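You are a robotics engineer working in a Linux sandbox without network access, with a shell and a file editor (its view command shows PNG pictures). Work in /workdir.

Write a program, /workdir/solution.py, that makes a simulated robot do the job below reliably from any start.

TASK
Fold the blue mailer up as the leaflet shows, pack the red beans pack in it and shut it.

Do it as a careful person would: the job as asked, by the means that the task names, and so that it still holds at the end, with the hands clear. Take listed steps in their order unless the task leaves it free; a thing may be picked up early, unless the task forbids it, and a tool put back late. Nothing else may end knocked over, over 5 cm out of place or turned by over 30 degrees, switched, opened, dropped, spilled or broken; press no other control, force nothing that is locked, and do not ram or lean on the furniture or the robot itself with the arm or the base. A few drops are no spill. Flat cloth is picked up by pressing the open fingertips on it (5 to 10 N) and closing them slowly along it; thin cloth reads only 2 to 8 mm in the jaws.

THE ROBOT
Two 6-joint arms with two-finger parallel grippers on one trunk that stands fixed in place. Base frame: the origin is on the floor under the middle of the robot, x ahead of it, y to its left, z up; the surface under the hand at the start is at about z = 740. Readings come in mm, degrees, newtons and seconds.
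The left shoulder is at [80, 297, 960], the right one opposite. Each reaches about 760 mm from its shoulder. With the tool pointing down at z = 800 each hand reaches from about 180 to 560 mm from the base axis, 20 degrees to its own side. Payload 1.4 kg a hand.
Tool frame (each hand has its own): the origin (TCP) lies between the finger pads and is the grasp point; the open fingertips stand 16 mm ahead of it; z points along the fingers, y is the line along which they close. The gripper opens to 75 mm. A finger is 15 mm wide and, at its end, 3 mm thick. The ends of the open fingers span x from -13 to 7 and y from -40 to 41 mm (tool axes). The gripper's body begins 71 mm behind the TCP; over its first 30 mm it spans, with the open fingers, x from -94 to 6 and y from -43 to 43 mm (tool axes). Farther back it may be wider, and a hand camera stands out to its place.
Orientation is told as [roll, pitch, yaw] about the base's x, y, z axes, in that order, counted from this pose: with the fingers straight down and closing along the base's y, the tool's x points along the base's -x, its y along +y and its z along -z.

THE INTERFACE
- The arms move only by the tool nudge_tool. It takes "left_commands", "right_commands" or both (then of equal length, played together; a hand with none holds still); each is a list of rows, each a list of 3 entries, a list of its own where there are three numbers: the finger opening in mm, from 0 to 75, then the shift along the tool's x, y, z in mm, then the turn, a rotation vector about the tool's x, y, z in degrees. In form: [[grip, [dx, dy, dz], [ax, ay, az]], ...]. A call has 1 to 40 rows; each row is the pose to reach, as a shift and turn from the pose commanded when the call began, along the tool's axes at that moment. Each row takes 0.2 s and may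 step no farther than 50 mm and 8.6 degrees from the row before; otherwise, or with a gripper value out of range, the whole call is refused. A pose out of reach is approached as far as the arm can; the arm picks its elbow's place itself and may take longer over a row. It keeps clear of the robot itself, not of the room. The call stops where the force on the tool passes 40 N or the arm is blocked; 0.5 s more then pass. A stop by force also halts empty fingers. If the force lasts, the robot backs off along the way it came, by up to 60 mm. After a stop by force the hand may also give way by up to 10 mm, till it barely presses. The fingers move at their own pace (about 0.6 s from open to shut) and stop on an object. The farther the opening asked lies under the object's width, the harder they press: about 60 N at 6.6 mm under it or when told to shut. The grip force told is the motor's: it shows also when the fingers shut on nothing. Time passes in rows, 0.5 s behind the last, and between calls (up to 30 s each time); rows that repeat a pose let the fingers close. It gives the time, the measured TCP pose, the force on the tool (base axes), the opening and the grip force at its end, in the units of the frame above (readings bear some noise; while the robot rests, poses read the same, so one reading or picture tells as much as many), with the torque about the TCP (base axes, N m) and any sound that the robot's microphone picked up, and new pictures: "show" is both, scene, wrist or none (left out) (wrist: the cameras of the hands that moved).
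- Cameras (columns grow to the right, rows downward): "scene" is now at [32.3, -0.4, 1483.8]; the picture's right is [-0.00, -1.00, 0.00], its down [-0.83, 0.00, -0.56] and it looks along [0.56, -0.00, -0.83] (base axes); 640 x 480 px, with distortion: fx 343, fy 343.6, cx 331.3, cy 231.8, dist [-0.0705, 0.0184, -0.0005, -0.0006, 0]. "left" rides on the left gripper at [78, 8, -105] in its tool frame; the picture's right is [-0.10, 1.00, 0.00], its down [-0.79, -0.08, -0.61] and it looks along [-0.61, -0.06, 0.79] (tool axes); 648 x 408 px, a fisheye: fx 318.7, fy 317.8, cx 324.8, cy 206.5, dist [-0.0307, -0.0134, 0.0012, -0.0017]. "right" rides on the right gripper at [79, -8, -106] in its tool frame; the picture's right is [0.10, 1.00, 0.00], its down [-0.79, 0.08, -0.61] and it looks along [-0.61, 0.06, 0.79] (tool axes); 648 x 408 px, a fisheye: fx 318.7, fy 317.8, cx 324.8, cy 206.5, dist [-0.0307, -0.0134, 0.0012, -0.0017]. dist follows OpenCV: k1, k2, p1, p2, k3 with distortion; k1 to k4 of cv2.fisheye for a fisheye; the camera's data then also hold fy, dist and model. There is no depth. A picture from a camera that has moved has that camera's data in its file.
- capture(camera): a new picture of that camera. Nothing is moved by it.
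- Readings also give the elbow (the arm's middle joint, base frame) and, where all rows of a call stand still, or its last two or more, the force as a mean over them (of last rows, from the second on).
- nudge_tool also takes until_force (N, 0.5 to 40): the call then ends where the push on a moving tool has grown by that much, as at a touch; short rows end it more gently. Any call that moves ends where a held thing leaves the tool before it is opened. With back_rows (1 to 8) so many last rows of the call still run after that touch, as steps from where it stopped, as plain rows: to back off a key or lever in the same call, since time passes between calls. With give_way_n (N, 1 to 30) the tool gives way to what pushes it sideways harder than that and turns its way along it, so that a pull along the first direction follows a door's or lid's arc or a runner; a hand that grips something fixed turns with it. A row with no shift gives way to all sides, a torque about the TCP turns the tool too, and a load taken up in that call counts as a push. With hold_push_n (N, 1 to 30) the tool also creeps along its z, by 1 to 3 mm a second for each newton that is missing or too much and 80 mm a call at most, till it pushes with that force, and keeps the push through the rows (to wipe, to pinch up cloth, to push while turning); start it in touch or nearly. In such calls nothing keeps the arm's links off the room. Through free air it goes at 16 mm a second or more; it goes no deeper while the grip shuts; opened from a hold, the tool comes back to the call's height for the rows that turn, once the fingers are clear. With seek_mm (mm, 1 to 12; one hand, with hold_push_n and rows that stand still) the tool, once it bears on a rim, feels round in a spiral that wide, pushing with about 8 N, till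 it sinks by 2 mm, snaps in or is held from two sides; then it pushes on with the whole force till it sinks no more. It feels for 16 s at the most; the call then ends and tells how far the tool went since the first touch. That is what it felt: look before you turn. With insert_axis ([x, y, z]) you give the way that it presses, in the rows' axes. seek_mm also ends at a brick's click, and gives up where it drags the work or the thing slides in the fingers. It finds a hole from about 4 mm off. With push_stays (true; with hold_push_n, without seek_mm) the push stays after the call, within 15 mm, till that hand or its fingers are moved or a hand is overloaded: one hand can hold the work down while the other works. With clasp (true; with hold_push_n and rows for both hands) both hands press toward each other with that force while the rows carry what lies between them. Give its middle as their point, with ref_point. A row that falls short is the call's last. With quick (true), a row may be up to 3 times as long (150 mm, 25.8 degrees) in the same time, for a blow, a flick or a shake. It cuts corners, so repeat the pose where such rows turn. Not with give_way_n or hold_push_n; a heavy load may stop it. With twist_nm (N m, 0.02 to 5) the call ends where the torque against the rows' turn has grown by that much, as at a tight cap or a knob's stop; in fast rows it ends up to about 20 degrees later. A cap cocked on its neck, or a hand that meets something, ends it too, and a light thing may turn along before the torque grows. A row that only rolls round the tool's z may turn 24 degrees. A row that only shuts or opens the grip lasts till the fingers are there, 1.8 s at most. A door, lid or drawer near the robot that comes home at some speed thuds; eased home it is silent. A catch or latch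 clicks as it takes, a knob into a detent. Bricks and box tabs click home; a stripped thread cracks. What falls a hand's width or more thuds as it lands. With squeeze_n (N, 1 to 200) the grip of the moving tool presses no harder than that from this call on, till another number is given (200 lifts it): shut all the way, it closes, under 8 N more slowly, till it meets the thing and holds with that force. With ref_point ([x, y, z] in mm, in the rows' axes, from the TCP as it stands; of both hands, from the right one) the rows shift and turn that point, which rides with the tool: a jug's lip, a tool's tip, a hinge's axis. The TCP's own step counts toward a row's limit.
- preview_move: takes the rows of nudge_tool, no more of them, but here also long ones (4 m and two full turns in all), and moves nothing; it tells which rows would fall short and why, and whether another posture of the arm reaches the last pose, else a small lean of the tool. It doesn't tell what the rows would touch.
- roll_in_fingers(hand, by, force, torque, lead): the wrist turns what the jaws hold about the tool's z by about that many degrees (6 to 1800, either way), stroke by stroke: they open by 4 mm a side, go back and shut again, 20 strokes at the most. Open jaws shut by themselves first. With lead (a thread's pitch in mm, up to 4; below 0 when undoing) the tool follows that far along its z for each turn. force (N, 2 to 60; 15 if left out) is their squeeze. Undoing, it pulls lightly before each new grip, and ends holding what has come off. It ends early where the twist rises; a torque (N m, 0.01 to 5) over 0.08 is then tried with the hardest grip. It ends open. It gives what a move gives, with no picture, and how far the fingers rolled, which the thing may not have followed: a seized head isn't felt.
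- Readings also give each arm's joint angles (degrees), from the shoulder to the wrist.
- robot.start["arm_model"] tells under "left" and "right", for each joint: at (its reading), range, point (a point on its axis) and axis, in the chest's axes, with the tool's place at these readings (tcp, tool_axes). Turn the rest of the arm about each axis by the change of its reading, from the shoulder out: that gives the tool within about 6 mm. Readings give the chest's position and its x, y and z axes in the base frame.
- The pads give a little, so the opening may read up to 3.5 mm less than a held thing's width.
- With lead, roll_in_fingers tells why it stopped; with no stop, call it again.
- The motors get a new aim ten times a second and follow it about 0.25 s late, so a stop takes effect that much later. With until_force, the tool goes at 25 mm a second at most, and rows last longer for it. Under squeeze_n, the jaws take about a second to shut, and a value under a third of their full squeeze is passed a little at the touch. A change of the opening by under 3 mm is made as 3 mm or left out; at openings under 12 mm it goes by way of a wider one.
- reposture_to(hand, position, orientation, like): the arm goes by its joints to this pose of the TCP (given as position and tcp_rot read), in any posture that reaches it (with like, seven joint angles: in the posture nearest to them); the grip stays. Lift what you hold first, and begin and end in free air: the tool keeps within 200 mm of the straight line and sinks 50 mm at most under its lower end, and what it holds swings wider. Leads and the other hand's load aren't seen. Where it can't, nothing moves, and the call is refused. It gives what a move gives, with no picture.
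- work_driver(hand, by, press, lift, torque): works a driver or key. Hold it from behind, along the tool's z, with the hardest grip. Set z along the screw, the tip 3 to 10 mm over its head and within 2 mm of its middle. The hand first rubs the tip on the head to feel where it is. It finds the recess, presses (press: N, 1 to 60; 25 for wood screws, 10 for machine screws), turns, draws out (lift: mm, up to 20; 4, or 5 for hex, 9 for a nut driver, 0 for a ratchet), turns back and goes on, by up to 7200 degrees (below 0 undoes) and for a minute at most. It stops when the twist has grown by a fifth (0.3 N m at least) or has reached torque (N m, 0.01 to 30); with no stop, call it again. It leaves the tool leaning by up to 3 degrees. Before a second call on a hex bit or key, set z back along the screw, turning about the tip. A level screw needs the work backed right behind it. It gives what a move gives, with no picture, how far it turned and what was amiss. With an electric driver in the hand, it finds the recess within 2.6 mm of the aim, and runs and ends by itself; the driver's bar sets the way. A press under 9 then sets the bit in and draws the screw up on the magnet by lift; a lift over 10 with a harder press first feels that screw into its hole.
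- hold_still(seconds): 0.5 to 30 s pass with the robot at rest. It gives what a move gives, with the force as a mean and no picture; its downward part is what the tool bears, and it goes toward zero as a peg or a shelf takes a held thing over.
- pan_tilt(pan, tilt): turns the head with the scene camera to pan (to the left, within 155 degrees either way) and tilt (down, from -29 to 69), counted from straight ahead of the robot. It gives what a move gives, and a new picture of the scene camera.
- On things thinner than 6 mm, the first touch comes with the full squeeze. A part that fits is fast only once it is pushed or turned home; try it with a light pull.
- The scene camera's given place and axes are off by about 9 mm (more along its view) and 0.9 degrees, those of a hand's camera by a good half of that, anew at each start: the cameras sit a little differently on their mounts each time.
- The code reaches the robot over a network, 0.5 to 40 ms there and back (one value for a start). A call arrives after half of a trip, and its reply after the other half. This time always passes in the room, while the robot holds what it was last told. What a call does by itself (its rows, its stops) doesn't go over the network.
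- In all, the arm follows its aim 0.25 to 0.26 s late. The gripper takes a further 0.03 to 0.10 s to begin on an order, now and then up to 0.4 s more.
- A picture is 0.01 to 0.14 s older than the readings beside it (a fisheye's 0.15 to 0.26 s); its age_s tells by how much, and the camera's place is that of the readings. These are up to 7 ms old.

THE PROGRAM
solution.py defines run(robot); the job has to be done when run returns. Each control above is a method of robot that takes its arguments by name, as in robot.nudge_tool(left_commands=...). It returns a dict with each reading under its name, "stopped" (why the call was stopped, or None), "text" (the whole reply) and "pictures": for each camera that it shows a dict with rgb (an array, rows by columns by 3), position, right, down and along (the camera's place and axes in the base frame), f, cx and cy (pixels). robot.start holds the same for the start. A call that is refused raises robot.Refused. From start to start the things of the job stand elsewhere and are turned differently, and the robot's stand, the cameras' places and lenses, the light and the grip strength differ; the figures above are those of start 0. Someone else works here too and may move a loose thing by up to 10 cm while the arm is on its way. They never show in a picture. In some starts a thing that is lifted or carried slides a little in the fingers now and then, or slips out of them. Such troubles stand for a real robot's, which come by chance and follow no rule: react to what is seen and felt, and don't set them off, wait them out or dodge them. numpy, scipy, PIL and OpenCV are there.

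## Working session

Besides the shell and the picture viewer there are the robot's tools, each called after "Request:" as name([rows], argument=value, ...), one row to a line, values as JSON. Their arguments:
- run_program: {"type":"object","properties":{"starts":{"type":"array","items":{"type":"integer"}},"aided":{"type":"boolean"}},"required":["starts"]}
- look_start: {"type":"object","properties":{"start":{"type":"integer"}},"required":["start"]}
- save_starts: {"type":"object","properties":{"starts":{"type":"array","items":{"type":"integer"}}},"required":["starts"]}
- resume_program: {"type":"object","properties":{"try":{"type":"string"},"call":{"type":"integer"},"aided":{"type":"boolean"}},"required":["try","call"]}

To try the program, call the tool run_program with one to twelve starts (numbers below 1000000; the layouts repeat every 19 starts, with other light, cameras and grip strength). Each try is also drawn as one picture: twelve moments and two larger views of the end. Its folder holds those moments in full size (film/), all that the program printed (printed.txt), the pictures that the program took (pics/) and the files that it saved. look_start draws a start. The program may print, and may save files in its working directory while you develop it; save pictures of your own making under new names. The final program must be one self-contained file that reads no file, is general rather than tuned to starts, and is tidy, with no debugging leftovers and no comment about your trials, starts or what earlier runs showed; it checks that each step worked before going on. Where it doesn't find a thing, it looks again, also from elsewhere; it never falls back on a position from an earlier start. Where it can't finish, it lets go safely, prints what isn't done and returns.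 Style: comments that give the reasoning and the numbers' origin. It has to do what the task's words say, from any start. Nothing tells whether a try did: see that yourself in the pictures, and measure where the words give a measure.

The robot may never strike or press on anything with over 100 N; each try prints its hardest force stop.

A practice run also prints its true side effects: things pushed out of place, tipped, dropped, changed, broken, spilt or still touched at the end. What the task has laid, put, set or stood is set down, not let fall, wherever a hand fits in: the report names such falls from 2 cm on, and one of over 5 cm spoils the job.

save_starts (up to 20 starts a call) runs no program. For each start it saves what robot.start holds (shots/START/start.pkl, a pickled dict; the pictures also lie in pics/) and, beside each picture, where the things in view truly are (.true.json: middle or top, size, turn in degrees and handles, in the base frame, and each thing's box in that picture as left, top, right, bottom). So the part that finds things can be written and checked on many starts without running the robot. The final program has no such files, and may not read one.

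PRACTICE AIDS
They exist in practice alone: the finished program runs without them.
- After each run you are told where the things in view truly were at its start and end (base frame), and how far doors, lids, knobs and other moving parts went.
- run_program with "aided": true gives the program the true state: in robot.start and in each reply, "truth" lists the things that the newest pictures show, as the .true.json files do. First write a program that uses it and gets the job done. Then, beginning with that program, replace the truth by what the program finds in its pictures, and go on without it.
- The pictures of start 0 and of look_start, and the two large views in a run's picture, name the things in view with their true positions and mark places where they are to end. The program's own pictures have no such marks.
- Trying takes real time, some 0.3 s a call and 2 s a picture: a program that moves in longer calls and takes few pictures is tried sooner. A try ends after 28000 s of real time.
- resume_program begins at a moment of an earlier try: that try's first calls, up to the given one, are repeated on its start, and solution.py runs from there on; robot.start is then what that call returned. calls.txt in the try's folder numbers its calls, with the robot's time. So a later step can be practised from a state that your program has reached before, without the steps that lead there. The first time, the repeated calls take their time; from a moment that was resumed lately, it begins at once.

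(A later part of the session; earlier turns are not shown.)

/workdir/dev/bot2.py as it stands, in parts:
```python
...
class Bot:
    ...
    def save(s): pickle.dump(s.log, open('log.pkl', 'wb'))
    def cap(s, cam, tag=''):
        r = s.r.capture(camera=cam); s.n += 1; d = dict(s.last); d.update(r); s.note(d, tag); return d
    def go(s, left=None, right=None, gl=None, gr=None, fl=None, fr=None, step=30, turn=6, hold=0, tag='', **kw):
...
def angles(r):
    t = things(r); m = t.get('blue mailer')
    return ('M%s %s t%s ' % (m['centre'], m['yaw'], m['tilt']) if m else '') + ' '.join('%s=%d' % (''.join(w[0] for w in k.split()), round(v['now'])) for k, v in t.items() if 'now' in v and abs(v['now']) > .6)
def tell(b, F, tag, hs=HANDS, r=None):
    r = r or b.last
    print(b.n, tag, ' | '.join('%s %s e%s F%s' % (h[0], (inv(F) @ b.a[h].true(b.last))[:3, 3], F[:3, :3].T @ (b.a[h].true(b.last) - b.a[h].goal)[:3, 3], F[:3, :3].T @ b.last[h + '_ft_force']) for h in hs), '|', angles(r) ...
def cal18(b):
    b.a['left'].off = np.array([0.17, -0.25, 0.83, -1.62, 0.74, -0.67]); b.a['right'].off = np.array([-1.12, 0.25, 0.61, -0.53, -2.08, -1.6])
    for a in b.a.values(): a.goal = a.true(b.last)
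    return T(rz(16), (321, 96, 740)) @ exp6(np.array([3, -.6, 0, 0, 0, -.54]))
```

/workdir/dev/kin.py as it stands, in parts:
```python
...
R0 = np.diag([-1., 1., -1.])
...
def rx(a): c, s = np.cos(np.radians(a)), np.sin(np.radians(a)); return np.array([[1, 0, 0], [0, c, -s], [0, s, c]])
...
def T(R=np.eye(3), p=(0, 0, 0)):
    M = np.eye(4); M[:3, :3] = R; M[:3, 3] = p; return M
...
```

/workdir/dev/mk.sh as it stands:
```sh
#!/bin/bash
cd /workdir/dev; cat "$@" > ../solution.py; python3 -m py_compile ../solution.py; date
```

Request:
run_program(starts=[18], aided=true)

```text
start 18: the program crashed; ended at 35 s after 15 calls; force stops 0; side effects: kit box is still touched; picture: runs/007_start18/film.png
truly, at the start (base frame, mm): blue mailer middle [321.0, 96.0, 741.0], turned -74.0 degrees; red beans pack middle [412.0, -306.0, 758.0], turned -111.0 degrees; blue mailer inside top [325.0, 97.0, 743.0], turned -74.0 degrees; carrying knob middle [332.0, -491.0, 755.0], turned -90.0 degrees; blue mailer left outer wall middle [287.0, 221.0, 741.0], turned to -0.0 degrees (shut 90.0, open 0.0); toothpick cup middle [352.0, -571.0, 774.0], turned -90.0 degrees; blue mailer front wall middle [239.0, 73.0, 741.0], turned to 0.0 degrees (shut 90.0, open 0.0); blue mailer left front ear middle [209.0, 188.0, 741.0], turned to -0.0 degrees (shut 90.0, open 0.0); blue mailer back wall middle [404.0, 119.0, 741.0], turned to -0.0 degrees (shut 90.0, open 0.0); blue mailer left back ear middle [371.0, 233.0, 741.0], turned to 0.0 degrees (shut 90.0, open 0.0); blue mailer left wall top middle [277.0, 255.0, 741.0], turned to 0.0 degrees (shut 90.0, open 0.0); cayenne shaker middle [422.0, -501.0, 774.0], turned -90.0 degrees; blue mailer left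 inner wall middle [268.0, 288.0, 741.0], turned to 0.0 degrees (shut 90.0, open 0.0); blue mailer right outer wall middle [356.0, -29.0, 741.0], turned to -0.0 degrees (shut 90.0, open 0.0); blue mailer lid middle [485.0, 141.0, 741.0], turned to -0.0 degrees (shut 90.0, open 0.0); blue mailer left lid wing middle [455.0, 247.0, 741.0], turned to 0.0 degrees (shut 90.0, open 0.0)
truly, at the end (base frame, mm): blue mailer middle [321.0, 96.0, 741.0], turned -74.0 degrees; red beans pack middle [412.0, -306.0, 758.0], turned -111.0 degrees; blue mailer inside top [325.0, 97.0, 743.0], turned -74.0 degrees; blue mailer left outer wall middle [287.0, 221.0, 742.0], turned to 0.0 degrees (shut 90.0, open 0.0); blue mailer left back ear middle [371.0, 233.0, 742.0], turned to 0.0 degrees (shut 90.0, open 0.0); blue mailer back wall middle [404.0, 119.0, 741.0], turned to 0.0 degrees (shut 90.0, open 0.0); blue mailer left wall top middle [277.0, 254.0, 742.0], turned to -0.0 degrees (shut 90.0, open 0.0); blue mailer left front ear middle [209.0, 187.0, 742.0], turned to 0.0 degrees (shut 90.0, open 0.0); blue mailer front wall middle [239.0, 73.0, 742.0], turned to 0.0 degrees (shut 90.0, open 0.0); blue mailer right front ear middle [272.0, -41.0, 742.0], turned to 0.0 degrees (shut 90.0, open 0.0); blue mailer left inner wall middle [268.0, 287.0, 742.0], turned to -0.0 degrees (shut 90.0, open 0.0); blue mailer right outer wall middle [356.0, -30.0, 742.0], turned to 0.3 degrees (shut 90.0, open 0.0); blue mailer left lid wing middle [455.0, 247.0, 742.0], turned to 0.0 degrees (shut 90.0, open 0.0); blue mailer lid middle [485.0, 141.0, 741.0], turned to 0.0 degrees (shut 90.0, open 0.0); blue mailer right wall top middle [366.0, -63.0, 742.0], turned to 0.4 degrees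 (shut 90.0, open 0.0); blue mailer right inner wall middle [375.0, -96.0, 742.0], turned to -1.0 degrees (shut 90.0, open 0.0)
truly, parts that move: blue mailer left outer wall turns from 90 (shut) to 0 (open) degrees: -0 at the start, -0 to -0 on the way, 0 at the end; blue mailer front wall turns from 90 (shut) to 0 (open) degrees: 0 at the start, 0 to 0 on the way, 0 at the end; blue mailer left front ear turns from 90 (shut) to 0 (open) degrees: -0 at the start, -0 to -0 on the way, 0 at the end; blue mailer back wall turns from 90 (shut) to 0 (open) degrees: -0 at the start, -0 to -0 on the way, 0 at the end; blue mailer left back ear turns from 90 (shut) to 0 (open) degrees: 0 at the start, 0 to 0 on the way, 0 at the end; blue mailer left wall top turns from 90 (shut) to 0 (open) degrees: 0 at the start, 0 to 0 on the way, -0 at the end; blue mailer left inner wall turns from 90 (shut) to 0 (open) degrees: 0 at the start, 0 to 0 on the way, -0 at the end; blue mailer right outer wall turns from 90 (shut) to 0 (open) degrees: -0 at the start, -0 to 4.9 on the way, 0.3 at the end
6 lift r [   1.7 -184.3   47.5] e[  1.7 -17.8 -11.4] F[-0.1 -5.7 -0.2] | M[321.0, 96.0, 741.0] -74.0 t0 riw=15 rwt=16 row=5
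8 free r [  -1.5 -191.5   96.9] e[-1.5 -1.5 -2.6] F[-1.4  0.8 -2. ] | M[321.0, 96.0, 741.0] -74.0 t0 riw=-1
9 later r [  -0.5 -191.7   97.7] e[-0.5 -1.6 -1.9] F[-1.   0.1 -1.4] | M[321.0, 96.0, 741.0] -74.0 t0 riw=-1
Traceback (most recent call last):
  File "solution.py", line 158, in run
    try: work(b, F)
         ~~~~^^^^^^
  File "solution.py", line 176, in work
    b.go(right=Fr((-70, -100, 120))); b.go(right=Fr((-128, -60, 30))); b.go(right=Fr((-128, -60, 0)), step=8); b.go(fr=(0, 0, -3)); tell(b, F, 'down')
                                      ~~~~^^^^^^^^^^^^^^^^^^^^^^^^^^^
  File "solution.py", line 125, in go
    path[h].append(s.a[h].command(between(w[i - 1], w[i], k / n), force[h][i - 1] * (1 - t) + force[h][i] * t))
                   ~~~~~~~~~~~~~~^^^^^^^^^^^^^^^^^^^^^^^^^^^^^^^^^^^^^^^^^^^^^^^^^^^^^^^^^^^^^^^^^^^^^^^^^^^^^
  File "solution.py", line 96, in command
    if np.isnan(c).any() or min((c - LO).min(), (HI - c).min()) < .5: raise RuntimeError('out of reach %s %s %s' % (s.h, M[:3, 3], c))
                                                                      ^^^^^^^^^^^^^^^^^^^^^^^^^^^^^^^^^^^^^^^^^^^^^^^^^^^^^^^^^^^^^^^^
RuntimeError: out of reach right [238.  -21.6 837. ] [ 43.4  13.8 124.6  39.9  76.3 118.2]
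```

```bash
cd /workdir/dev; cat > e3.py <<'EOF'
def run(robot):
    b = Bot(robot); F = cal18(b)
    try: work(b, F)
    finally: b.save()
def cs(a): return np.cos(np.radians(a)), np.sin(np.radians(a))
def work(b, F):
    L = lambda p, t=-35: F @ T(rx(t) @ R0, p)
    g = 60; W = F[:3, :3]
    Rr = lambda p, t=35, g=g: F @ T(rx(t) @ R0, np.array(p) + (0, 0, -4.)) @ T(p=(0, g / 2, 0))
    arc = lambda a, r, t, y0=-98, g=g: Rr((0, y0 - r * cs(a)[0], .5 + r * cs(a)[1]), t, g)
    b.go(L((0, 0, 60)), Rr((0, -242, 60), 15), gl=0, gr=g); b.go(L((0, 0, 2)), Rr((0, -242, 0), 15), step=10); b.go(fl=(0, 0, -14), fr=(0, 0, -3))
    b.go(right=Rr((0, -227, 0), 15), step=5); b.go(fr=W @ (0, 4, -2))
    f = lambda a, P=4, Q=1: W @ (0, P * cs(a)[0] + Q * cs(a)[1], -P * cs(a)[1] + Q * cs(a)[0])
    for a0, a1 in ((0, 20), (20, 40), (40, 60), (60, 80)):
        A = np.arange(a0 + 4, a1 + 1, 4)
        b.go(right=[arc(a, 128 - min(a, 30) / 8, 15) for a in A], fr=[f(a) for a in A], show='scene'); tell(b, F, 'lift')
    b.go(right=[arc(80, 135, 15)], fr=(0, 0, 0)); b.go(right=[arc(80, 160, 15)], show='scene'); tell(b, F, 'free', ['right'])
    b.last = b.r.hold_still(seconds=10); tell(b, F, 'later', ['right'], r=b.cap('scene'))
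EOF
./mk.sh kin.py bot2.py e3.py
```

```text
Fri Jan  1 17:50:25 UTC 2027
```

Request:
run_program(starts=[18], aided=true)

```text
start 18: the program ran to its end; ended at 28 s after 13 calls; force stops 0; side effects: kit box is still touched; picture: runs/008_start18/film.png
truly, at the start (base frame, mm): blue mailer middle [321.0, 96.0, 741.0], turned -74.0 degrees; red beans pack middle [412.0, -306.0, 758.0], turned -111.0 degrees; blue mailer inside top [325.0, 97.0, 743.0], turned -74.0 degrees; carrying knob middle [332.0, -491.0, 755.0], turned -90.0 degrees; blue mailer left outer wall middle [287.0, 221.0, 741.0], turned to -0.0 degrees (shut 90.0, open 0.0); toothpick cup middle [352.0, -571.0, 774.0], turned -90.0 degrees; blue mailer front wall middle [239.0, 73.0, 741.0], turned to 0.0 degrees (shut 90.0, open 0.0); blue mailer left front ear middle [209.0, 188.0, 741.0], turned to -0.0 degrees (shut 90.0, open 0.0); blue mailer back wall middle [404.0, 119.0, 741.0], turned to -0.0 degrees (shut 90.0, open 0.0); blue mailer left back ear middle [371.0, 233.0, 741.0], turned to 0.0 degrees (shut 90.0, open 0.0); blue mailer left wall top middle [277.0, 255.0, 741.0], turned to 0.0 degrees (shut 90.0, open 0.0); cayenne shaker middle [422.0, -501.0, 774.0], turned -90.0 degrees; blue mailer left inner wall middle [268.0, 288.0, 741.0], turned to 0.0 degrees (shut 90.0, open 0.0); blue mailer right outer wall middle [356.0, -29.0, 741.0], turned to -0.0 degrees (shut 90.0, open 0.0); blue mailer lid middle [485.0, 141.0, 741.0], turned to -0.0 degrees (shut 90.0, open 0.0); blue mailer left lid wing middle [455.0, 247.0, 741.0], turned to 0.0 degrees (shut 90.0, open 0.0)
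truly, at the end (base frame, mm): blue mailer middle [321.0, 96.0, 741.0], turned -74.0 degrees; red beans pack middle [412.0, -306.0, 758.0], turned -111.0 degrees; blue mailer inside top [325.0, 97.0, 743.0], turned -74.0 degrees; blue mailer front wall middle [239.0, 73.0, 742.0], turned to 0.0 degrees (shut 90.0, open 0.0); blue mailer back wall middle [404.0, 119.0, 741.0], turned to 0.0 degrees (shut 90.0, open 0.0); blue mailer left outer wall middle [287.0, 221.0, 742.0], turned to 0.0 degrees (shut 90.0, open 0.0); blue mailer left front ear middle [209.0, 188.0, 742.0], turned to 0.0 degrees (shut 90.0, open 0.0); blue mailer left back ear middle [371.0, 233.0, 742.0], turned to 0.0 degrees (shut 90.0, open 0.0); blue mailer right outer wall middle [356.0, -30.0, 742.0], turned to 0.1 degrees (shut 90.0, open 0.0); blue mailer right front ear middle [272.0, -41.0, 742.0], turned to 0.0 degrees (shut 90.0, open 0.0); blue mailer right back ear middle [434.0, 4.0, 742.0], turned to 0.0 degrees (shut 90.0, open 0.0); blue mailer left wall top middle [277.0, 255.0, 742.0], turned to -0.0 degrees (shut 90.0, open 0.0); blue mailer lid middle [485.0, 141.0, 741.0], turned to -0.0 degrees (shut 90.0, open 0.0); blue mailer right wall top middle [366.0, -63.0, 742.0], turned to 3.8 degrees (shut 90.0, open 0.0); blue mailer left inner wall middle [268.0, 288.0, 742.0], turned to -0.0 degrees (shut 90.0, open 0.0); blue mailer left lid wing middle [455.0, 247.0, 741.0], turned to 0.0 degrees (shut 90.0, open 0.0)
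truly, parts that move: blue mailer left outer wall turns from 90 (shut) to 0 (open) degrees: -0 at the start, -0 to -0 on the way, 0 at the end; blue mailer front wall turns from 90 (shut) to 0 (open) degrees: 0 at the start, 0 to 0 on the way, 0 at the end; blue mailer left front ear turns from 90 (shut) to 0 (open) degrees: -0 at the start, -0 to -0 on the way, 0 at the end; blue mailer back wall turns from 90 (shut) to 0 (open) degrees: -0 at the start, -0 to -0 on the way, 0 at the end; blue mailer left back ear turns from 90 (shut) to 0 (open) degrees: 0 at the start, 0 to 0 on the way, 0 at the end; blue mailer left wall top turns from 90 (shut) to 0 (open) degrees: 0 at the start, 0 to 0 on the way, -0 at the end; blue mailer left inner wall turns from 90 (shut) to 0 (open) degrees: 0 at the start, 0 to 0 on the way, -0 at the end; blue mailer right outer wall turns from 90 (shut) to 0 (open) degrees: -0 at the start, -0 to 7.4 on the way, 0.1 at the end
6 lift l [-1.8  3.6 -1.2] e[-1.8  3.6 -3.2] F[-0.9 -0.2 15.3] | r [   1.7 -188.1   47. ] e[ 1.7 -1.2 -0.2] F[-0.1 -4.5 -1. ] | M[321.0, 96.0, 741.0] -74.0 t0 riw=11 rwt=12 row=7
7 lift l [-1.8  3.6 -1.2] e[-1.8  3.6 -3.2] F[-1.2 -0.7 13.1] | r [   0.6 -151.6   80.6] e[ 0.6 12.6 -3.5] F[-0.8 -1.2 -1.5] | M[321.0, 96.0, 741.0] -74.0 t0 rwt=4 riw=-2
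8 lift l [-1.8  3.6 -1.2] e[-1.8  3.6 -3.2] F[-0.9 -0.3 15.4] | r [   0.7 -118.7  111.5] e[ 0.7 12.4 -0.4] F[-6.1 -0.8 -1.1] | M[321.0, 96.0, 741.0] -74.0 t0 rwt=4 riw=-2
9 lift l [-1.9  3.6 -1.2] e[-1.9  3.6 -3.2] F[-2.1 -0.8 14.4] | r [ -1.7 -87.1 116.5] e[ -1.7   3.5 -10.1] F[-6.7 -3.4 -1.1] | M[321.0, 96.0, 741.0] -74.0 t0 rwt=4 riw=-2
11 free r [ -0.9 -97.8 160.4] e[-0.9 -0.9 -1.4] F[-1.1 -0.6 -2.6] | M[321.0, 96.0, 741.0] -74.0 t0 rwt=4
12 later r [ -0.6 -98.1 161.4] e[-0.6 -1.3 -0.4] F[-0.8  1.2 -0.7] | M[321.0, 96.0, 741.0] -74.0 t0 rwt=4
```

```bash
cd /workdir/dev; cat > e3.py <<'EOF'
def run(robot):
    b = Bot(robot); F = cal18(b)
    try: work(b, F)
    finally: b.save()
def cs(a): return np.cos(np.radians(a)), np.sin(np.radians(a))
def work(b, F):
    L = lambda p, t=-35: F @ T(rx(t) @ R0, p)
    g = 40; W = F[:3, :3]
    Rr = lambda p, t=35, g=g: F @ T(rx(t) @ R0, np.array(p) + (0, 0, -4.)) @ T(p=(0, g / 2, 0))
    f = lambda a, P=4, Q=1: W @ (0, P * cs(a)[0] + Q * cs(a)[1], -P * cs(a)[1] + Q * cs(a)[0])
    # inner wall
    arc = lambda a, r, t, y0=-164, g=g, x=0: Rr((x, y0 - r * cs(a)[0], .5 + r * cs(a)[1]), t, g)
    b.go(L((0, -10, 60)), Rr((0, -242, 60), 8), gl=0, gr=g); b.go(L((0, -10, 2)), Rr((0, -242, 0), 8), step=10); b.go(fl=(0, 0, -18), fr=(0, 0, -3))
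    b.go(right=Rr((0, -227, 0), 8), step=5); b.go(fr=W @ (0, 7, -2))
    for a0, a1 in ((0, 30), (30, 45), (45, 60)):
        A = np.arange(a0 + 5, a1 + 1, 5)
        b.go(right=[arc(a, 64, 8 - .6 * a) for a in A], fr=[f(a, 7, 2 * min(a / 30, 1)) for a in A], show='scene'); tell(b, F, 'lift', ['right'])
    b.go(right=[arc(45, 64, -20), arc(35, 70, -10)], fr=[f(45, 5, 0), (0, 0, 0)]); b.go(right=[arc(35, 110, 0)], show='scene'); tell(b, F, 'free', ['right'])
    b.go(fl=(0, 0, 0)); b.go(L((0, -10, 40)), Rr((100, -200, 90), 8)); b.go(L((170, 0, 40)), Rr((180, -155, 40), 8))
    b.go(L((170, 0, 2)), Rr((180, -155, 0), 8), step=10); b.go(fl=(0, 0, -16), fr=(0, 0, -3))
    arc = lambda a, r, t, g=g: Rr((180, -87 - r * cs(a)[0], .5 + r * cs(a)[1]), t, g)
    b.go(right=arc(0, 52, 8), step=5); b.go(fr=W @ (0, 6, -2)); tell(b, F, 'wing')
    A = np.arange(5, 46, 5)
    b.go(right=[arc(a, 53, 8 - .5 * a) for a in A], fr=[f(a, 6, 1) for a in A], show='scene'); tell(b, F, 'lift', ['right'])
    b.go(right=[arc(35, 53, -10), arc(30, 60, -5)], fr=[f(35, 4, 0), (0, 0, 0)]); b.go(right=[arc(25, 90, 10)], show='scene'); tell(b, F, 'free', ['right'])
    b.go(right=Rr((180, -165, 6), 50, 0), gr=0); b.go(right=Rr((180, -130, 6), 50, 0), step=8)
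    for top in (70, 100, 135):
        b.go(right=[arc(a, 42, 55, 0) for a in np.arange(top - 50, top + 1, 10)], show='scene'); tell(b, F, 'push%d' % top, ['right'])
        b.go(right=[arc(a, 42, 55, 0) for a in np.arange(top, top - 61, -10)], show='scene'); tell(b, F, 'free', ['right'])
    b.go(right=Rr((180, -165, 30), 50, 0), show='scene'); tell(b, F, 'away', ['right'])
    for k in range(2): b.last = b.r.hold_still(seconds=20); tell(b, F, 'later', ['right'], r=b.cap('scene'))
EOF
./mk.sh kin.py bot2.py e3.py
```

```text
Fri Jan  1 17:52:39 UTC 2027
```

Request:
run_program(starts=[18], aided=true)

```text
start 18: the program crashed; ended at 19 s after 12 calls; force stops 0; side effects: none; picture: runs/009_start18/film.png
truly, at the start (base frame, mm): blue mailer middle [321.0, 96.0, 741.0], turned -74.0 degrees; red beans pack middle [412.0, -306.0, 758.0], turned -111.0 degrees; blue mailer inside top [325.0, 97.0, 743.0], turned -74.0 degrees; carrying knob middle [332.0, -491.0, 755.0], turned -90.0 degrees; blue mailer left outer wall middle [287.0, 221.0, 741.0], turned to -0.0 degrees (shut 90.0, open 0.0); toothpick cup middle [352.0, -571.0, 774.0], turned -90.0 degrees; blue mailer front wall middle [239.0, 73.0, 741.0], turned to 0.0 degrees (shut 90.0, open 0.0); blue mailer left front ear middle [209.0, 188.0, 741.0], turned to -0.0 degrees (shut 90.0, open 0.0); blue mailer back wall middle [404.0, 119.0, 741.0], turned to -0.0 degrees (shut 90.0, open 0.0); blue mailer left back ear middle [371.0, 233.0, 741.0], turned to 0.0 degrees (shut 90.0, open 0.0); blue mailer left wall top middle [277.0, 255.0, 741.0], turned to 0.0 degrees (shut 90.0, open 0.0); cayenne shaker middle [422.0, -501.0, 774.0], turned -90.0 degrees; blue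 mailer left inner wall middle [268.0, 288.0, 741.0], turned to 0.0 degrees (shut 90.0, open 0.0); blue mailer right outer wall middle [356.0, -29.0, 741.0], turned to -0.0 degrees (shut 90.0, open 0.0); blue mailer lid middle [485.0, 141.0, 741.0], turned to -0.0 degrees (shut 90.0, open 0.0); blue mailer left lid wing middle [455.0, 247.0, 741.0], turned to 0.0 degrees (shut 90.0, open 0.0)
truly, at the end (base frame, mm): blue mailer middle [322.0, 96.0, 741.0], turned -74.0 degrees; red beans pack middle [412.0, -306.0, 758.0], turned -111.0 degrees; blue mailer inside top [325.0, 97.0, 743.0], turned -74.0 degrees; blue mailer back wall middle [404.0, 118.0, 741.0], turned to -0.0 degrees (shut 90.0, open 0.0); blue mailer front wall middle [239.0, 73.0, 742.0], turned to 0.0 degrees (shut 90.0, open 0.0); blue mailer right back ear middle [434.0, 4.0, 742.0], turned to 0.0 degrees (shut 90.0, open 0.0); blue mailer right inner wall middle [374.0, -94.0, 753.0], turned to 18.5 degrees (shut 90.0, open 0.0); blue mailer right outer wall middle [356.0, -30.0, 742.0], turned to 0.3 degrees (shut 90.0, open 0.0); blue mailer left outer wall middle [287.0, 221.0, 742.0], turned to 0.0 degrees (shut 90.0, open 0.0); blue mailer right lid wing middle [514.0, 35.0, 742.0], turned to 0.0 degrees (shut 90.0, open 0.0); blue mailer right wall top middle [366.0, -63.0, 742.0], turned to 2.3 degrees (shut 90.0, open 0.0); blue mailer right front ear middle [272.0, -41.0, 742.0], turned to 0.0 degrees (shut 90.0, open 0.0); blue mailer left back ear middle [371.0, 232.0, 742.0], turned to 0.0 degrees (shut 90.0, open 0.0); blue mailer left front ear middle [209.0, 187.0, 742.0], turned to 0.0 degrees (shut 90.0, open 0.0); blue mailer left wall top middle [277.0, 254.0, 742.0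], turned to -0.0 degrees (shut 90.0, open 0.0); blue mailer lid middle [485.0, 141.0, 741.0], turned to 0.0 degrees (shut 90.0, open 0.0)
truly, parts that move: blue mailer left outer wall turns from 90 (shut) to 0 (open) degrees: -0 at the start, -0 to -0 on the way, 0 at the end; blue mailer front wall turns from 90 (shut) to 0 (open) degrees: 0 at the start, 0 to 0 on the way, 0 at the end; blue mailer left front ear turns from 90 (shut) to 0 (open) degrees: -0 at the start, -0 to -0 on the way, 0 at the end; blue mailer back wall turns from 90 (shut) to 0 (open) degrees: -0 at the start, -0 to -0 on the way, -0 at the end; blue mailer left back ear turns from 90 (shut) to 0 (open) degrees: 0 at the start, 0 to 0 on the way, 0 at the end; blue mailer left wall top turns from 90 (shut) to 0 (open) degrees: 0 at the start, 0 to 0 on the way, -0 at the end; blue mailer left inner wall turns from 90 (shut) to 0 (open) degrees: 0 at the start, 0 to 0 on the way, -0 at the end; blue mailer right outer wall turns from 90 (shut) to 0 (open) degrees: -0 at the start, -0 to 0.3 on the way, 0.3 at the end
6 lift r [  -0.2 -198.5   23.6] e[-0.2  1.2 -1.4] F[-5.9 -9.8  2.2] | M[321.0, 96.0, 741.0] -74.0 t0 riw=14 rwt=14
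7 lift r [   0.  -191.1   33.3] e[ 0.  -0.8 -1.9] F[-4.9 -9.8  3.6] | M[321.0, 96.0, 741.0] -74.0 t0 riw=26 rwt=16
8 lift r [  -0.  -179.3   41.9] e[-0.  -1.  -0.6] F[-7.3 -8.7  5.8] | M[321.0, 96.0, 741.0] -74.0 t0 riw=44 rwt=14
10 free r [  -1.3 -234.4   56.7] e[-1.3 -0.3 -2.8] F[ 0.5 -0.5  0.5] | M[321.0, 96.0, 741.0] -74.0 t0 riw=18 rwt=2
Traceback (most recent call last):
  File "solution.py", line 158, in run
    try: work(b, F)
         ~~~~^^^^^^
  File "solution.py", line 174, in work
    b.go(fl=(0, 0, 0)); b.go(L((0, -10, 40)), Rr((100, -200, 90), 8)); b.go(L((170, 0, 40)), Rr((180, -155, 40), 8))
                                                                       ~~~~^^^^^^^^^^^^^^^^^^^^^^^^^^^^^^^^^^^^^^^^^
  File "solution.py", line 125, in go
    path[h].append(s.a[h].command(between(w[i - 1], w[i], k / n), force[h][i - 1] * (1 - t) + force[h][i] * t))
                   ~~~~~~~~~~~~~~^^^^^^^^^^^^^^^^^^^^^^^^^^^^^^^^^^^^^^^^^^^^^^^^^^^^^^^^^^^^^^^^^^^^^^^^^^^^^
  File "solution.py", line 96, in command
    if np.isnan(c).any() or min((c - LO).min(), (HI - c).min()) < .5: raise RuntimeError('out of reach %s %s %s' % (s.h, M[:3, 3], c))
                                                                      ^^^^^^^^^^^^^^^^^^^^^^^^^^^^^^^^^^^^^^^^^^^^^^^^^^^^^^^^^^^^^^^^
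RuntimeError: out of reach right [479.3 -40.  820.5] [nan nan nan nan nan nan]
```

```bash
cd /workdir/dev; cat > e3.py <<'EOF'
def run(robot):
    b = Bot(robot); F = cal18(b)
    try: work(b, F)
    finally: b.save()
def cs(a): return np.cos(np.radians(a)), np.sin(np.radians(a))
def work(b, F):
    L = lambda p, t=-45: F @ T(rx(t) @ R0, p)
    g = 40; W = F[:3, :3]
    Rr = lambda p, t=35, g=g: F @ T(rx(t) @ R0, np.array(p) + (0, 0, -4.)) @ T(p=(0, g / 2, 0))
    f = lambda a, P=4, Q=1: W @ (0, P * cs(a)[0] + Q * cs(a)[1], -P * cs(a)[1] + Q * cs(a)[0])
    arc = lambda a, r, t, y0=-164, g=g, x=0: Rr((x, y0 - r * cs(a)[0], .5 + r * cs(a)[1]), t, g)
    b.go(L((0, 0, 60)), Rr((0, -242, 60), 8), gl=0, gr=g); b.go(L((0, 0, 2)), Rr((0, -242, 0), 8), step=10); b.go(fl=(0, 0, -16), fr=(0, 0, -3))
    b.go(right=Rr((0, -227, 0), 8), step=5); b.go(fr=W @ (0, 6, -2))
    A = np.arange(5, 61, 5)
    b.go(right=[arc(a, 64, 8 - .6 * a) for a in A], fr=[f(a, 6, 2 * min(a / 30, 1)) for a in A], show='scene'); tell(b, F, 'lift', ['right'])
    b.go(right=[arc(45, 64, -20), arc(35, 70, -10)], fr=[f(45, 5, 0), (0, 0, 0)]); b.go(right=[arc(35, 110, 0)], show='scene'); tell(b, F, 'free', ['right'])
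    b.go(right=Rr((0, -250, 8), 55, 0), gr=0); b.go(right=Rr((0, -215, 8), 55, 0), step=8)
    arc = lambda a, r, t=55: Rr((0, -98 - r * cs(a)[0], .5 + r * cs(a)[1]), t, 0)
    b.go(right=[arc(15, 112), arc(30, 100), arc(40, 80), arc(45, 55)], step=10, show='scene'); tell(b, F, 'under', ['right'])
    for top in (70, 100, 130):
        b.go(right=[arc(a, 52) for a in np.arange(top - 40, top + 1, 10)], show='scene'); tell(b, F, 'push%d' % top, ['right'])
        b.go(right=[arc(a, 52) for a in np.arange(top, top - 61, -10)] + [Rr((0, -250, 30), 55, 0)], show='scene'); tell(b, F, 'free', ['right'])
        b.go(right=[Rr((0, -200, 15), 55, 0), arc(top - 50, 52)])
    b.go(right=Rr((0, -230, 30), 55, 0), show='scene'); tell(b, F, 'away', ['right'])
    for k in range(2): b.last = b.r.hold_still(seconds=20); tell(b, F, 'later', ['right'], r=b.cap('scene'))
    b.go(right=[arc(a, 52) for a in np.arange(80, 131, 10)], show='scene'); tell(b, F, 'push', ['right'])
    b.last = b.r.hold_still(seconds=20);tell(b, F, 'held', ['right'])
    b.go(right=[arc(a, 52) for a in np.arange(130, 60, -10)] + [Rr((0, -250, 30), 55, 0)], show='scene'); tell(b, F, 'free', ['right'])
EOF
./mk.sh kin.py bot2.py e3.py
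```

```text
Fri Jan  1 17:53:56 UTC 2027
```

Request:
run_program(starts=[18], aided=true)

```text
start 18: the program ran to its end; ended at 107 s after 28 calls; force stops 1, the hardest at 40 N; side effects: kit box is still touched; picture: runs/010_start18/film.png
truly, at the start (base frame, mm): blue mailer middle [321.0, 96.0, 741.0], turned -74.0 degrees; red beans pack middle [412.0, -306.0, 758.0], turned -111.0 degrees; blue mailer inside top [325.0, 97.0, 743.0], turned -74.0 degrees; carrying knob middle [332.0, -491.0, 755.0], turned -90.0 degrees; blue mailer left outer wall middle [287.0, 221.0, 741.0], turned to -0.0 degrees (shut 90.0, open 0.0); toothpick cup middle [352.0, -571.0, 774.0], turned -90.0 degrees; blue mailer front wall middle [239.0, 73.0, 741.0], turned to 0.0 degrees (shut 90.0, open 0.0); blue mailer left front ear middle [209.0, 188.0, 741.0], turned to -0.0 degrees (shut 90.0, open 0.0); blue mailer back wall middle [404.0, 119.0, 741.0], turned to -0.0 degrees (shut 90.0, open 0.0); blue mailer left back ear middle [371.0, 233.0, 741.0], turned to 0.0 degrees (shut 90.0, open 0.0); blue mailer left wall top middle [277.0, 255.0, 741.0], turned to 0.0 degrees (shut 90.0, open 0.0); cayenne shaker middle [422.0, -501.0, 774.0], turned -90.0 degrees; blue mailer left inner wall middle [268.0, 288.0, 741.0], turned to 0.0 degrees (shut 90.0, open 0.0); blue mailer right outer wall middle [356.0, -29.0, 741.0], turned to -0.0 degrees (shut 90.0, open 0.0); blue mailer lid middle [485.0, 141.0, 741.0], turned to -0.0 degrees (shut 90.0, open 0.0); blue mailer left lid wing middle [455.0, 247.0, 741.0], turned to 0.0 degrees (shut 90.0, open 0.0)
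truly, at the end (base frame, mm): blue mailer middle [321.0, 97.0, 741.0], turned -75.0 degrees; red beans pack middle [404.0, -277.0, 758.0], turned -109.0 degrees; blue mailer inside top [325.0, 98.0, 743.0], turned -75.0 degrees; blue mailer back wall middle [404.0, 120.0, 741.0], turned to -0.0 degrees (shut 90.0, open 0.0); blue mailer front wall middle [239.0, 74.0, 742.0], turned to 0.0 degrees (shut 90.0, open 0.0); blue mailer right outer wall middle [350.0, -7.0, 772.0], turned to 73.3 degrees (shut 90.0, open 0.0); blue mailer left outer wall middle [287.0, 222.0, 742.0], turned to 0.0 degrees (shut 90.0, open 0.0); blue mailer right wall top middle [352.0, -16.0, 805.0], turned to 5.5 degrees (shut 90.0, open 0.0); blue mailer left back ear middle [371.0, 234.0, 742.0], turned to 0.0 degrees (shut 90.0, open 0.0); blue mailer left front ear middle [209.0, 189.0, 742.0], turned to 0.0 degrees (shut 90.0, open 0.0); blue mailer right inner wall middle [352.0, -14.0, 839.0], turned to 17.3 degrees (shut 90.0, open 0.0); blue mailer right back ear middle [434.0, 5.0, 742.0], turned to 0.0 degrees (shut 90.0, open 0.0); blue mailer right front ear middle [272.0, -40.0, 742.0], turned to 0.0 degrees (shut 90.0, open 0.0); blue mailer left wall top middle [278.0, 256.0, 742.0], turned to -0.0 degrees (shut 90.0, open 0.0); blue mailer lid middle [485.0, 142.0, 741.0], turned to 0.0 degrees (shut 90.0, open 0.0); blue mailer left inner wall middle [269.0, 289.0, 742.0], turned to -0.0 degrees (shut 90.0, open 0.0)
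truly, parts that move: blue mailer left outer wall turns from 90 (shut) to 0 (open) degrees: -0 at the start, -0 to -0 on the way, 0 at the end; blue mailer front wall turns from 90 (shut) to 0 (open) degrees: 0 at the start, 0 to 0 on the way, 0 at the end; blue mailer left front ear turns from 90 (shut) to 0 (open) degrees: -0 at the start, -0 to -0 on the way, 0 at the end; blue mailer back wall turns from 90 (shut) to 0 (open) degrees: -0 at the start, -0 to -0 on the way, -0 at the end; blue mailer left back ear turns from 90 (shut) to 0 (open) degrees: 0 at the start, 0 to 0 on the way, 0 at the end; blue mailer left wall top turns from 90 (shut) to 0 (open) degrees: 0 at the start, 0 to 0 on the way, -0 at the end; blue mailer left inner wall turns from 90 (shut) to 0 (open) degrees: 0 at the start, 0 to 0 on the way, -0 at the end; blue mailer right outer wall turns from 90 (shut) to 0 (open) degrees: -0 at the start, -0 to 127.6 on the way, 73.3 at the end
6 lift r [  -0.7 -178.7   43.3] e[-0.7 -0.3  0.8] F[-4.9 -8.1  4.6] | M[322.0, 95.0, 741.0] -74.0 t0 riw=42 rwt=18
8 free r [  -0.8 -234.9   56.3] e[-0.8 -0.8 -3.2] F[0.1 0.5 0.3] | M[322.0, 95.0, 741.0] -74.0 t0 riw=17 rwt=5
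11 under r [  -0.1 -142.5   32.2] e[-0.1 -5.6 -3.2] F[ 0.1 -2.4  1.6] | M[322.0, 96.0, 741.0] -74.0 t0 rwt=6 riw=17 row=40
12 push70 r [  -0.3 -121.7   38.2] e[-0.3 -5.9 -7.1] F[ 4.2 -2.8 -2.4] | M[322.0, 96.0, 741.0] -74.0 t0 rwt=6 row=61 riw=17
13 free r [   0.3 -249.8   24.6] e[ 0.3  0.2 -1.4] F[-3.1  2.1  0.7] | M[322.0, 96.0, 741.0] -74.0 t0 riw=18 rwt=6 row=26
15 push100 r [ -1.8 -93.5  40.8] e[-1.8 -4.5 -6.9] F[ 2.3 -1.4 -0.6] | M[322.0, 96.0, 741.0] -74.0 t0 rwt=6 row=96 riw=18
16 free r [  -0.2 -248.    25.8] e[-0.2  2.  -0.2] F[-3.9  1.7  2. ] | M[322.0, 96.0, 741.0] -74.0 t0 riw=18 rwt=6 row=45
18 push130 r [ -0.1 -67.4  37. ] e[-0.1 -2.8  0.7] F[-0.4 -2.5  2.1] | M[322.0, 96.0, 741.0] -74.0 t0 row=128 rwt=6 riw=18
19 free r [  -1.3 -249.7   26.2] e[-1.3  0.3  0.2] F[-6.   2.4  1.4] | M[322.0, 96.0, 741.0] -74.0 t0 row=63 rwt=6 riw=18
 STOP stopped in row 3 (right hand): the force on the tool passed its limit at 40 N (the readings are from after the stop); the commanded pose is now the measured one
21 away r [   1.1 -232.8   25.3] e[ 1.1 -2.8 -0.7] F[ 3.5 -0.1 -3.7] | M[322.0, 96.0, 741.0] -74.0 t0 rwt=6 row=63 riw=18
22 later r [   3.3 -233.8   27. ] e[ 3.3 -3.8  1. ] F[ 0.9 -0.1 -0.4] | M[322.0, 96.0, 741.0] -74.0 t0 rwt=6 row=63 riw=18
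23 later r [   4.1 -234.4   27.8] e[ 4.1 -4.4  1.8] F[ 0.9  0.  -1.2] | M[322.0, 96.0, 741.0] -74.0 t0 rwt=6 row=63 riw=17
24 push r [  2.2 -69.8  37.1] e[ 2.2 -5.2  0.7] F[-0.1 -2.3  3.1] | M[322.0, 96.0, 741.0] -75.0 t0 row=125 rwt=6 riw=17
24 held r [  1.9 -68.5  36.5] e[ 1.9 -3.9  0.1] F[-0.4 -1.1  2.5] | M[322.0, 97.0, 741.0] -75.0 t0 row=126 rwt=6 riw=17
25 free r [   2.4 -252.    29.1] e[ 2.4 -2.   3.1] F[-4.1  1.   0.8] | M[321.0, 97.0, 741.0] -75.0 t0 row=73 rwt=6 riw=17
```

```bash
cd /workdir/dev; python3 - <<'EOF'
s=open('e3.py').read()
s=s[:s.index("    for top in (70, 100, 130)")]+'''    def cyc(top, wait, low):
        b.go(right=[arc(a, 52) for a in np.arange(low, top + 1, 10)]); a = angles(b.last)
        for w in wait: b.last = b.r.hold_still(seconds=w)
        b.go(right=[arc(a, 52) for a in np.arange(top, low - 1, -10)]); print(top, wait, a, '->', angles(b.last))
    for k in range(3): cyc(110, [], 40)
    for w in ([3], [6], [12], [25], [30, 20], [30, 30, 30]): cyc(110, w, 40)
    b.go(right=[arc(a, 52, 55 - max(0, a - 100) * .6) for a in np.arange(40, 131, 10)]); tell(b, F, 'push')
    b.go(left=L((0, 50, 2)), fl=(0, 0, -8)); b.go(right=arc(145, 52, 28)); tell(b, F, 'push')
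    b.go(fl=(0, 0, 0)); b.go(left=L((0, 130, 60)), show='scene'); tell(b, F, 'let go')
    for a in (155, 165, 175, 182): b.go(right=arc(a, 52, 20)); tell(b, F, 'push', ['right'])
    b.go(fr=(0, 0, -8), show='scene'); tell(b, F, 'push', ['right'])
    b.go(right=[arc(a, 52, 20) for a in np.arange(180, 59, -10)], fr=(0, 0, 0), show='scene'); tell(b, F, 'free', ['right'])
'''
open('e3.py','w').write(s)
EOF
./mk.sh kin.py bot2.py e3.py
```

```text
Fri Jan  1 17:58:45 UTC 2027
```

Request:
run_program(starts=[18], aided=true)

```text
start 18: the program ran to its end; ended at 267 s after 49 calls; force stops 0; side effects: none; picture: runs/011_start18/film.png
truly, at the start (base frame, mm): blue mailer middle [321.0, 96.0, 741.0], turned -74.0 degrees; red beans pack middle [412.0, -306.0, 758.0], turned -111.0 degrees; blue mailer inside top [325.0, 97.0, 743.0], turned -74.0 degrees; carrying knob middle [332.0, -491.0, 755.0], turned -90.0 degrees; blue mailer left outer wall middle [287.0, 221.0, 741.0], turned to -0.0 degrees (shut 90.0, open 0.0); toothpick cup middle [352.0, -571.0, 774.0], turned -90.0 degrees; blue mailer front wall middle [239.0, 73.0, 741.0], turned to 0.0 degrees (shut 90.0, open 0.0); blue mailer left front ear middle [209.0, 188.0, 741.0], turned to -0.0 degrees (shut 90.0, open 0.0); blue mailer back wall middle [404.0, 119.0, 741.0], turned to -0.0 degrees (shut 90.0, open 0.0); blue mailer left back ear middle [371.0, 233.0, 741.0], turned to 0.0 degrees (shut 90.0, open 0.0); blue mailer left wall top middle [277.0, 255.0, 741.0], turned to 0.0 degrees (shut 90.0, open 0.0); cayenne shaker middle [422.0, -501.0, 774.0], turned -90.0 degrees; blue mailer left inner wall middle [268.0, 288.0, 741.0], turned to 0.0 degrees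 (shut 90.0, open 0.0); blue mailer right outer wall middle [356.0, -29.0, 741.0], turned to -0.0 degrees (shut 90.0, open 0.0); blue mailer lid middle [485.0, 141.0, 741.0], turned to -0.0 degrees (shut 90.0, open 0.0); blue mailer left lid wing middle [455.0, 247.0, 741.0], turned to 0.0 degrees (shut 90.0, open 0.0)
truly, at the end (base frame, mm): blue mailer middle [307.0, 151.0, 742.0], turned -77.0 degrees; red beans pack middle [406.0, -283.0, 758.0], turned -110.0 degrees; blue mailer inside top [311.0, 152.0, 743.0], turned -77.0 degrees; blue mailer right wall top middle [335.0, 31.0, 803.0], turned to 5.4 degrees (shut 90.0, open 0.0); blue mailer right inner wall middle [336.0, 31.0, 838.0], turned to 16.9 degrees (shut 90.0, open 0.0); blue mailer right outer wall middle [333.0, 44.0, 771.0], turned to 68.4 degrees (shut 90.0, open 0.0); blue mailer left outer wall middle [277.0, 277.0, 742.0], turned to 0.0 degrees (shut 90.0, open 0.0); blue mailer left wall top middle [269.0, 311.0, 742.0], turned to 0.0 degrees (shut 90.0, open 0.0); blue mailer right back ear middle [416.0, 55.0, 742.0], turned to 0.1 degrees (shut 90.0, open 0.0); blue mailer left front ear middle [198.0, 247.0, 742.0], turned to 0.0 degrees (shut 90.0, open 0.0); blue mailer left back ear middle [362.0, 286.0, 742.0], turned to 0.0 degrees (shut 90.0, open 0.0); blue mailer right front ear middle [253.0, 16.0, 742.0], turned to 0.1 degrees (shut 90.0, open 0.0); blue mailer left inner wall middle [261.0, 344.0, 742.0], turned to 0.0 degrees (shut 90.0, open 0.0); blue mailer front wall middle [224.0, 131.0, 742.0], turned to 0.1 degrees (shut 90.0, open 0.0); blue mailer back wall middle [391.0, 170.0, 742.0], turned to -0.0 degrees (shut 90.0, open 0.0); blue mailer left lid wing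 middle [447.0, 297.0, 742.0], turned to 0.0 degrees (shut 90.0, open 0.0)
truly, parts that move: blue mailer left outer wall turns from 90 (shut) to 0 (open) degrees: -0 at the start, -0 to -0 on the way, 0 at the end; blue mailer front wall turns from 90 (shut) to 0 (open) degrees: 0 at the start, 0 to 0.1 on the way, 0.1 at the end; blue mailer left front ear turns from 90 (shut) to 0 (open) degrees: -0 at the start, -0 to -0 on the way, 0 at the end; blue mailer back wall turns from 90 (shut) to 0 (open) degrees: -0 at the start, -0 to -0 on the way, -0 at the end; blue mailer left back ear turns from 90 (shut) to 0 (open) degrees: 0 at the start, 0 to 0 on the way, 0 at the end; blue mailer left wall top turns from 90 (shut) to 0 (open) degrees: 0 at the start, 0 to 0 on the way, 0 at the end; blue mailer left inner wall turns from 90 (shut) to 0 (open) degrees: 0 at the start, 0 to 0 on the way, 0 at the end; blue mailer right outer wall turns from 90 (shut) to 0 (open) degrees: -0 at the start, -0 to 129.4 on the way, 68.4 at the end
2] e[-2.  -0.7 -3.4] F[-1.2 -0.4 -0.2] | M[322.0, 95.0, 741.0] -74.0 t0 riw=17 rwt=5
11 under r [   1.1 -150.5   37.6] e[  1.1 -13.6   2.2] F[-0.5 -9.1  5.7] | M[322.0, 96.0, 741.0] -74.0 t0 rwt=6 riw=18 row=38
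110 [] M[322.0, 96.0, 741.0] -74.0 t0 rwt=6 row=106 riw=17 -> M[322.0, 96.0, 741.0] -74.0 t0 rwt=6 row=51 riw=17
110 [] M[322.0, 96.0, 741.0] -74.0 t0 rwt=6 row=106 riw=17 -> M[322.0, 96.0, 741.0] -74.0 t0 rwt=6 row=53 riw=17
110 [] M[322.0, 96.0, 741.0] -74.0 t0 row=109 rwt=6 riw=17 -> M[322.0, 96.0, 741.0] -74.0 t0 rwt=6 row=56 riw=17
110 [3] M[322.0, 96.0, 741.0] -74.0 t0 rwt=6 row=107 riw=17 -> M[322.0, 96.0, 741.0] -74.0 t0 rwt=6 row=60 riw=17
110 [6] M[322.0, 96.0, 741.0] -74.0 t0 rwt=6 row=109 riw=17 -> M[322.0, 96.0, 741.0] -74.0 t0 rwt=6 row=63 riw=17
110 [12] M[322.0, 96.0, 741.0] -74.0 t0 rwt=6 row=108 riw=17 -> M[322.0, 96.0, 741.0] -74.0 t0 rwt=6 row=63 riw=17
110 [25] M[322.0, 96.0, 741.0] -74.0 t0 rwt=6 row=108 riw=17 -> M[322.0, 96.0, 741.0] -74.0 t0 rwt=6 row=63 riw=17
110 [30, 20] M[322.0, 96.0, 741.0] -74.0 t0 rwt=6 row=108 riw=17 -> M[322.0, 96.0, 741.0] -75.0 t0 rwt=6 row=63 riw=17
110 [30, 30, 30] M[322.0, 96.0, 741.0] -75.0 t0 rwt=6 row=109 riw=17 -> M[322.0, 96.0, 741.0] -75.0 t0 rwt=6 row=64 riw=17
30 push l [ 0.3  2.5 -1.3] e[ 0.3  2.5 -3.3] F[-0.8 -0.4 15.2] | r [ -0.5 -67.3  36.1] e[-0.5 -2.7 -0.3] F[-4.6 -1.9  0.5] | M[322.0, 96.0, 741.0] -75.0 t0 rwt=6 row=129 riw=17
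32 push l [ 1.2 50.6  0.1] e[ 1.2  0.6 -1.9] F[ 0.6 -3.5  3.8] | r [ -0.3 -59.   26.8] e[-0.3 -3.6  0.4] F[-3.3 -2.2  0.8] | M[311.0, 133.0, 741.0] -76.0 t0 row=92 rwt=5 riw=17
34 let go l [  1.3 129.9  59.6] e[ 1.3 -0.1 -0.4] F[ 1.9 -0.2 -3.1] | r [ -1.  -57.7  26.1] e[-1.  -2.3 -0.3] F[-3.4 -1.5  0.9] | M[309.0, 143.0, 742.0] -77.0 t0 row=77 rwt=5 riw=17
35 push r [ -1.1 -51.7  18.7] e[-1.1 -0.9  0.2] F[-2.3 -1.5  0.6] | M[307.0, 150.0, 742.0] -77.0 t0 row=81 rwt=5 riw=17
36 push r [  0.8 -47.7  10.9] e[0.8 0.1 0.9] F[-3.  -2.3  1.2] | M[307.0, 150.0, 742.0] -77.0 t0 row=84 rwt=5 riw=17
37 push r [  0.3 -45.6   1.6] e[0.3 0.6 0.5] F[-6.5 -3.4  1.7] | M[307.0, 150.0, 742.0] -77.0 t0 row=87 rwt=5 riw=17
38 push r [  0.6 -45.2  -1.7] e[0.6 0.8 3.6] F[-2.8 -3.2  5.1] | M[307.0, 150.0, 742.0] -77.0 t0 row=88 rwt=5 riw=17
39 push r [  0.  -46.1  -3.2] e[ 0.  -0.1  2.2] F[-4.4 -3.7 11.2] | M[307.0, 150.0, 742.0] -77.0 t0 row=88 rwt=5 riw=17
40 free r [  -1.2 -124.3   39.5] e[-1.2 -0.3 -2.1] F[ 2.7 -0.5 -1.6] | M[307.0, 151.0, 742.0] -77.0 t0 rwt=5 riw=17 row=68
```

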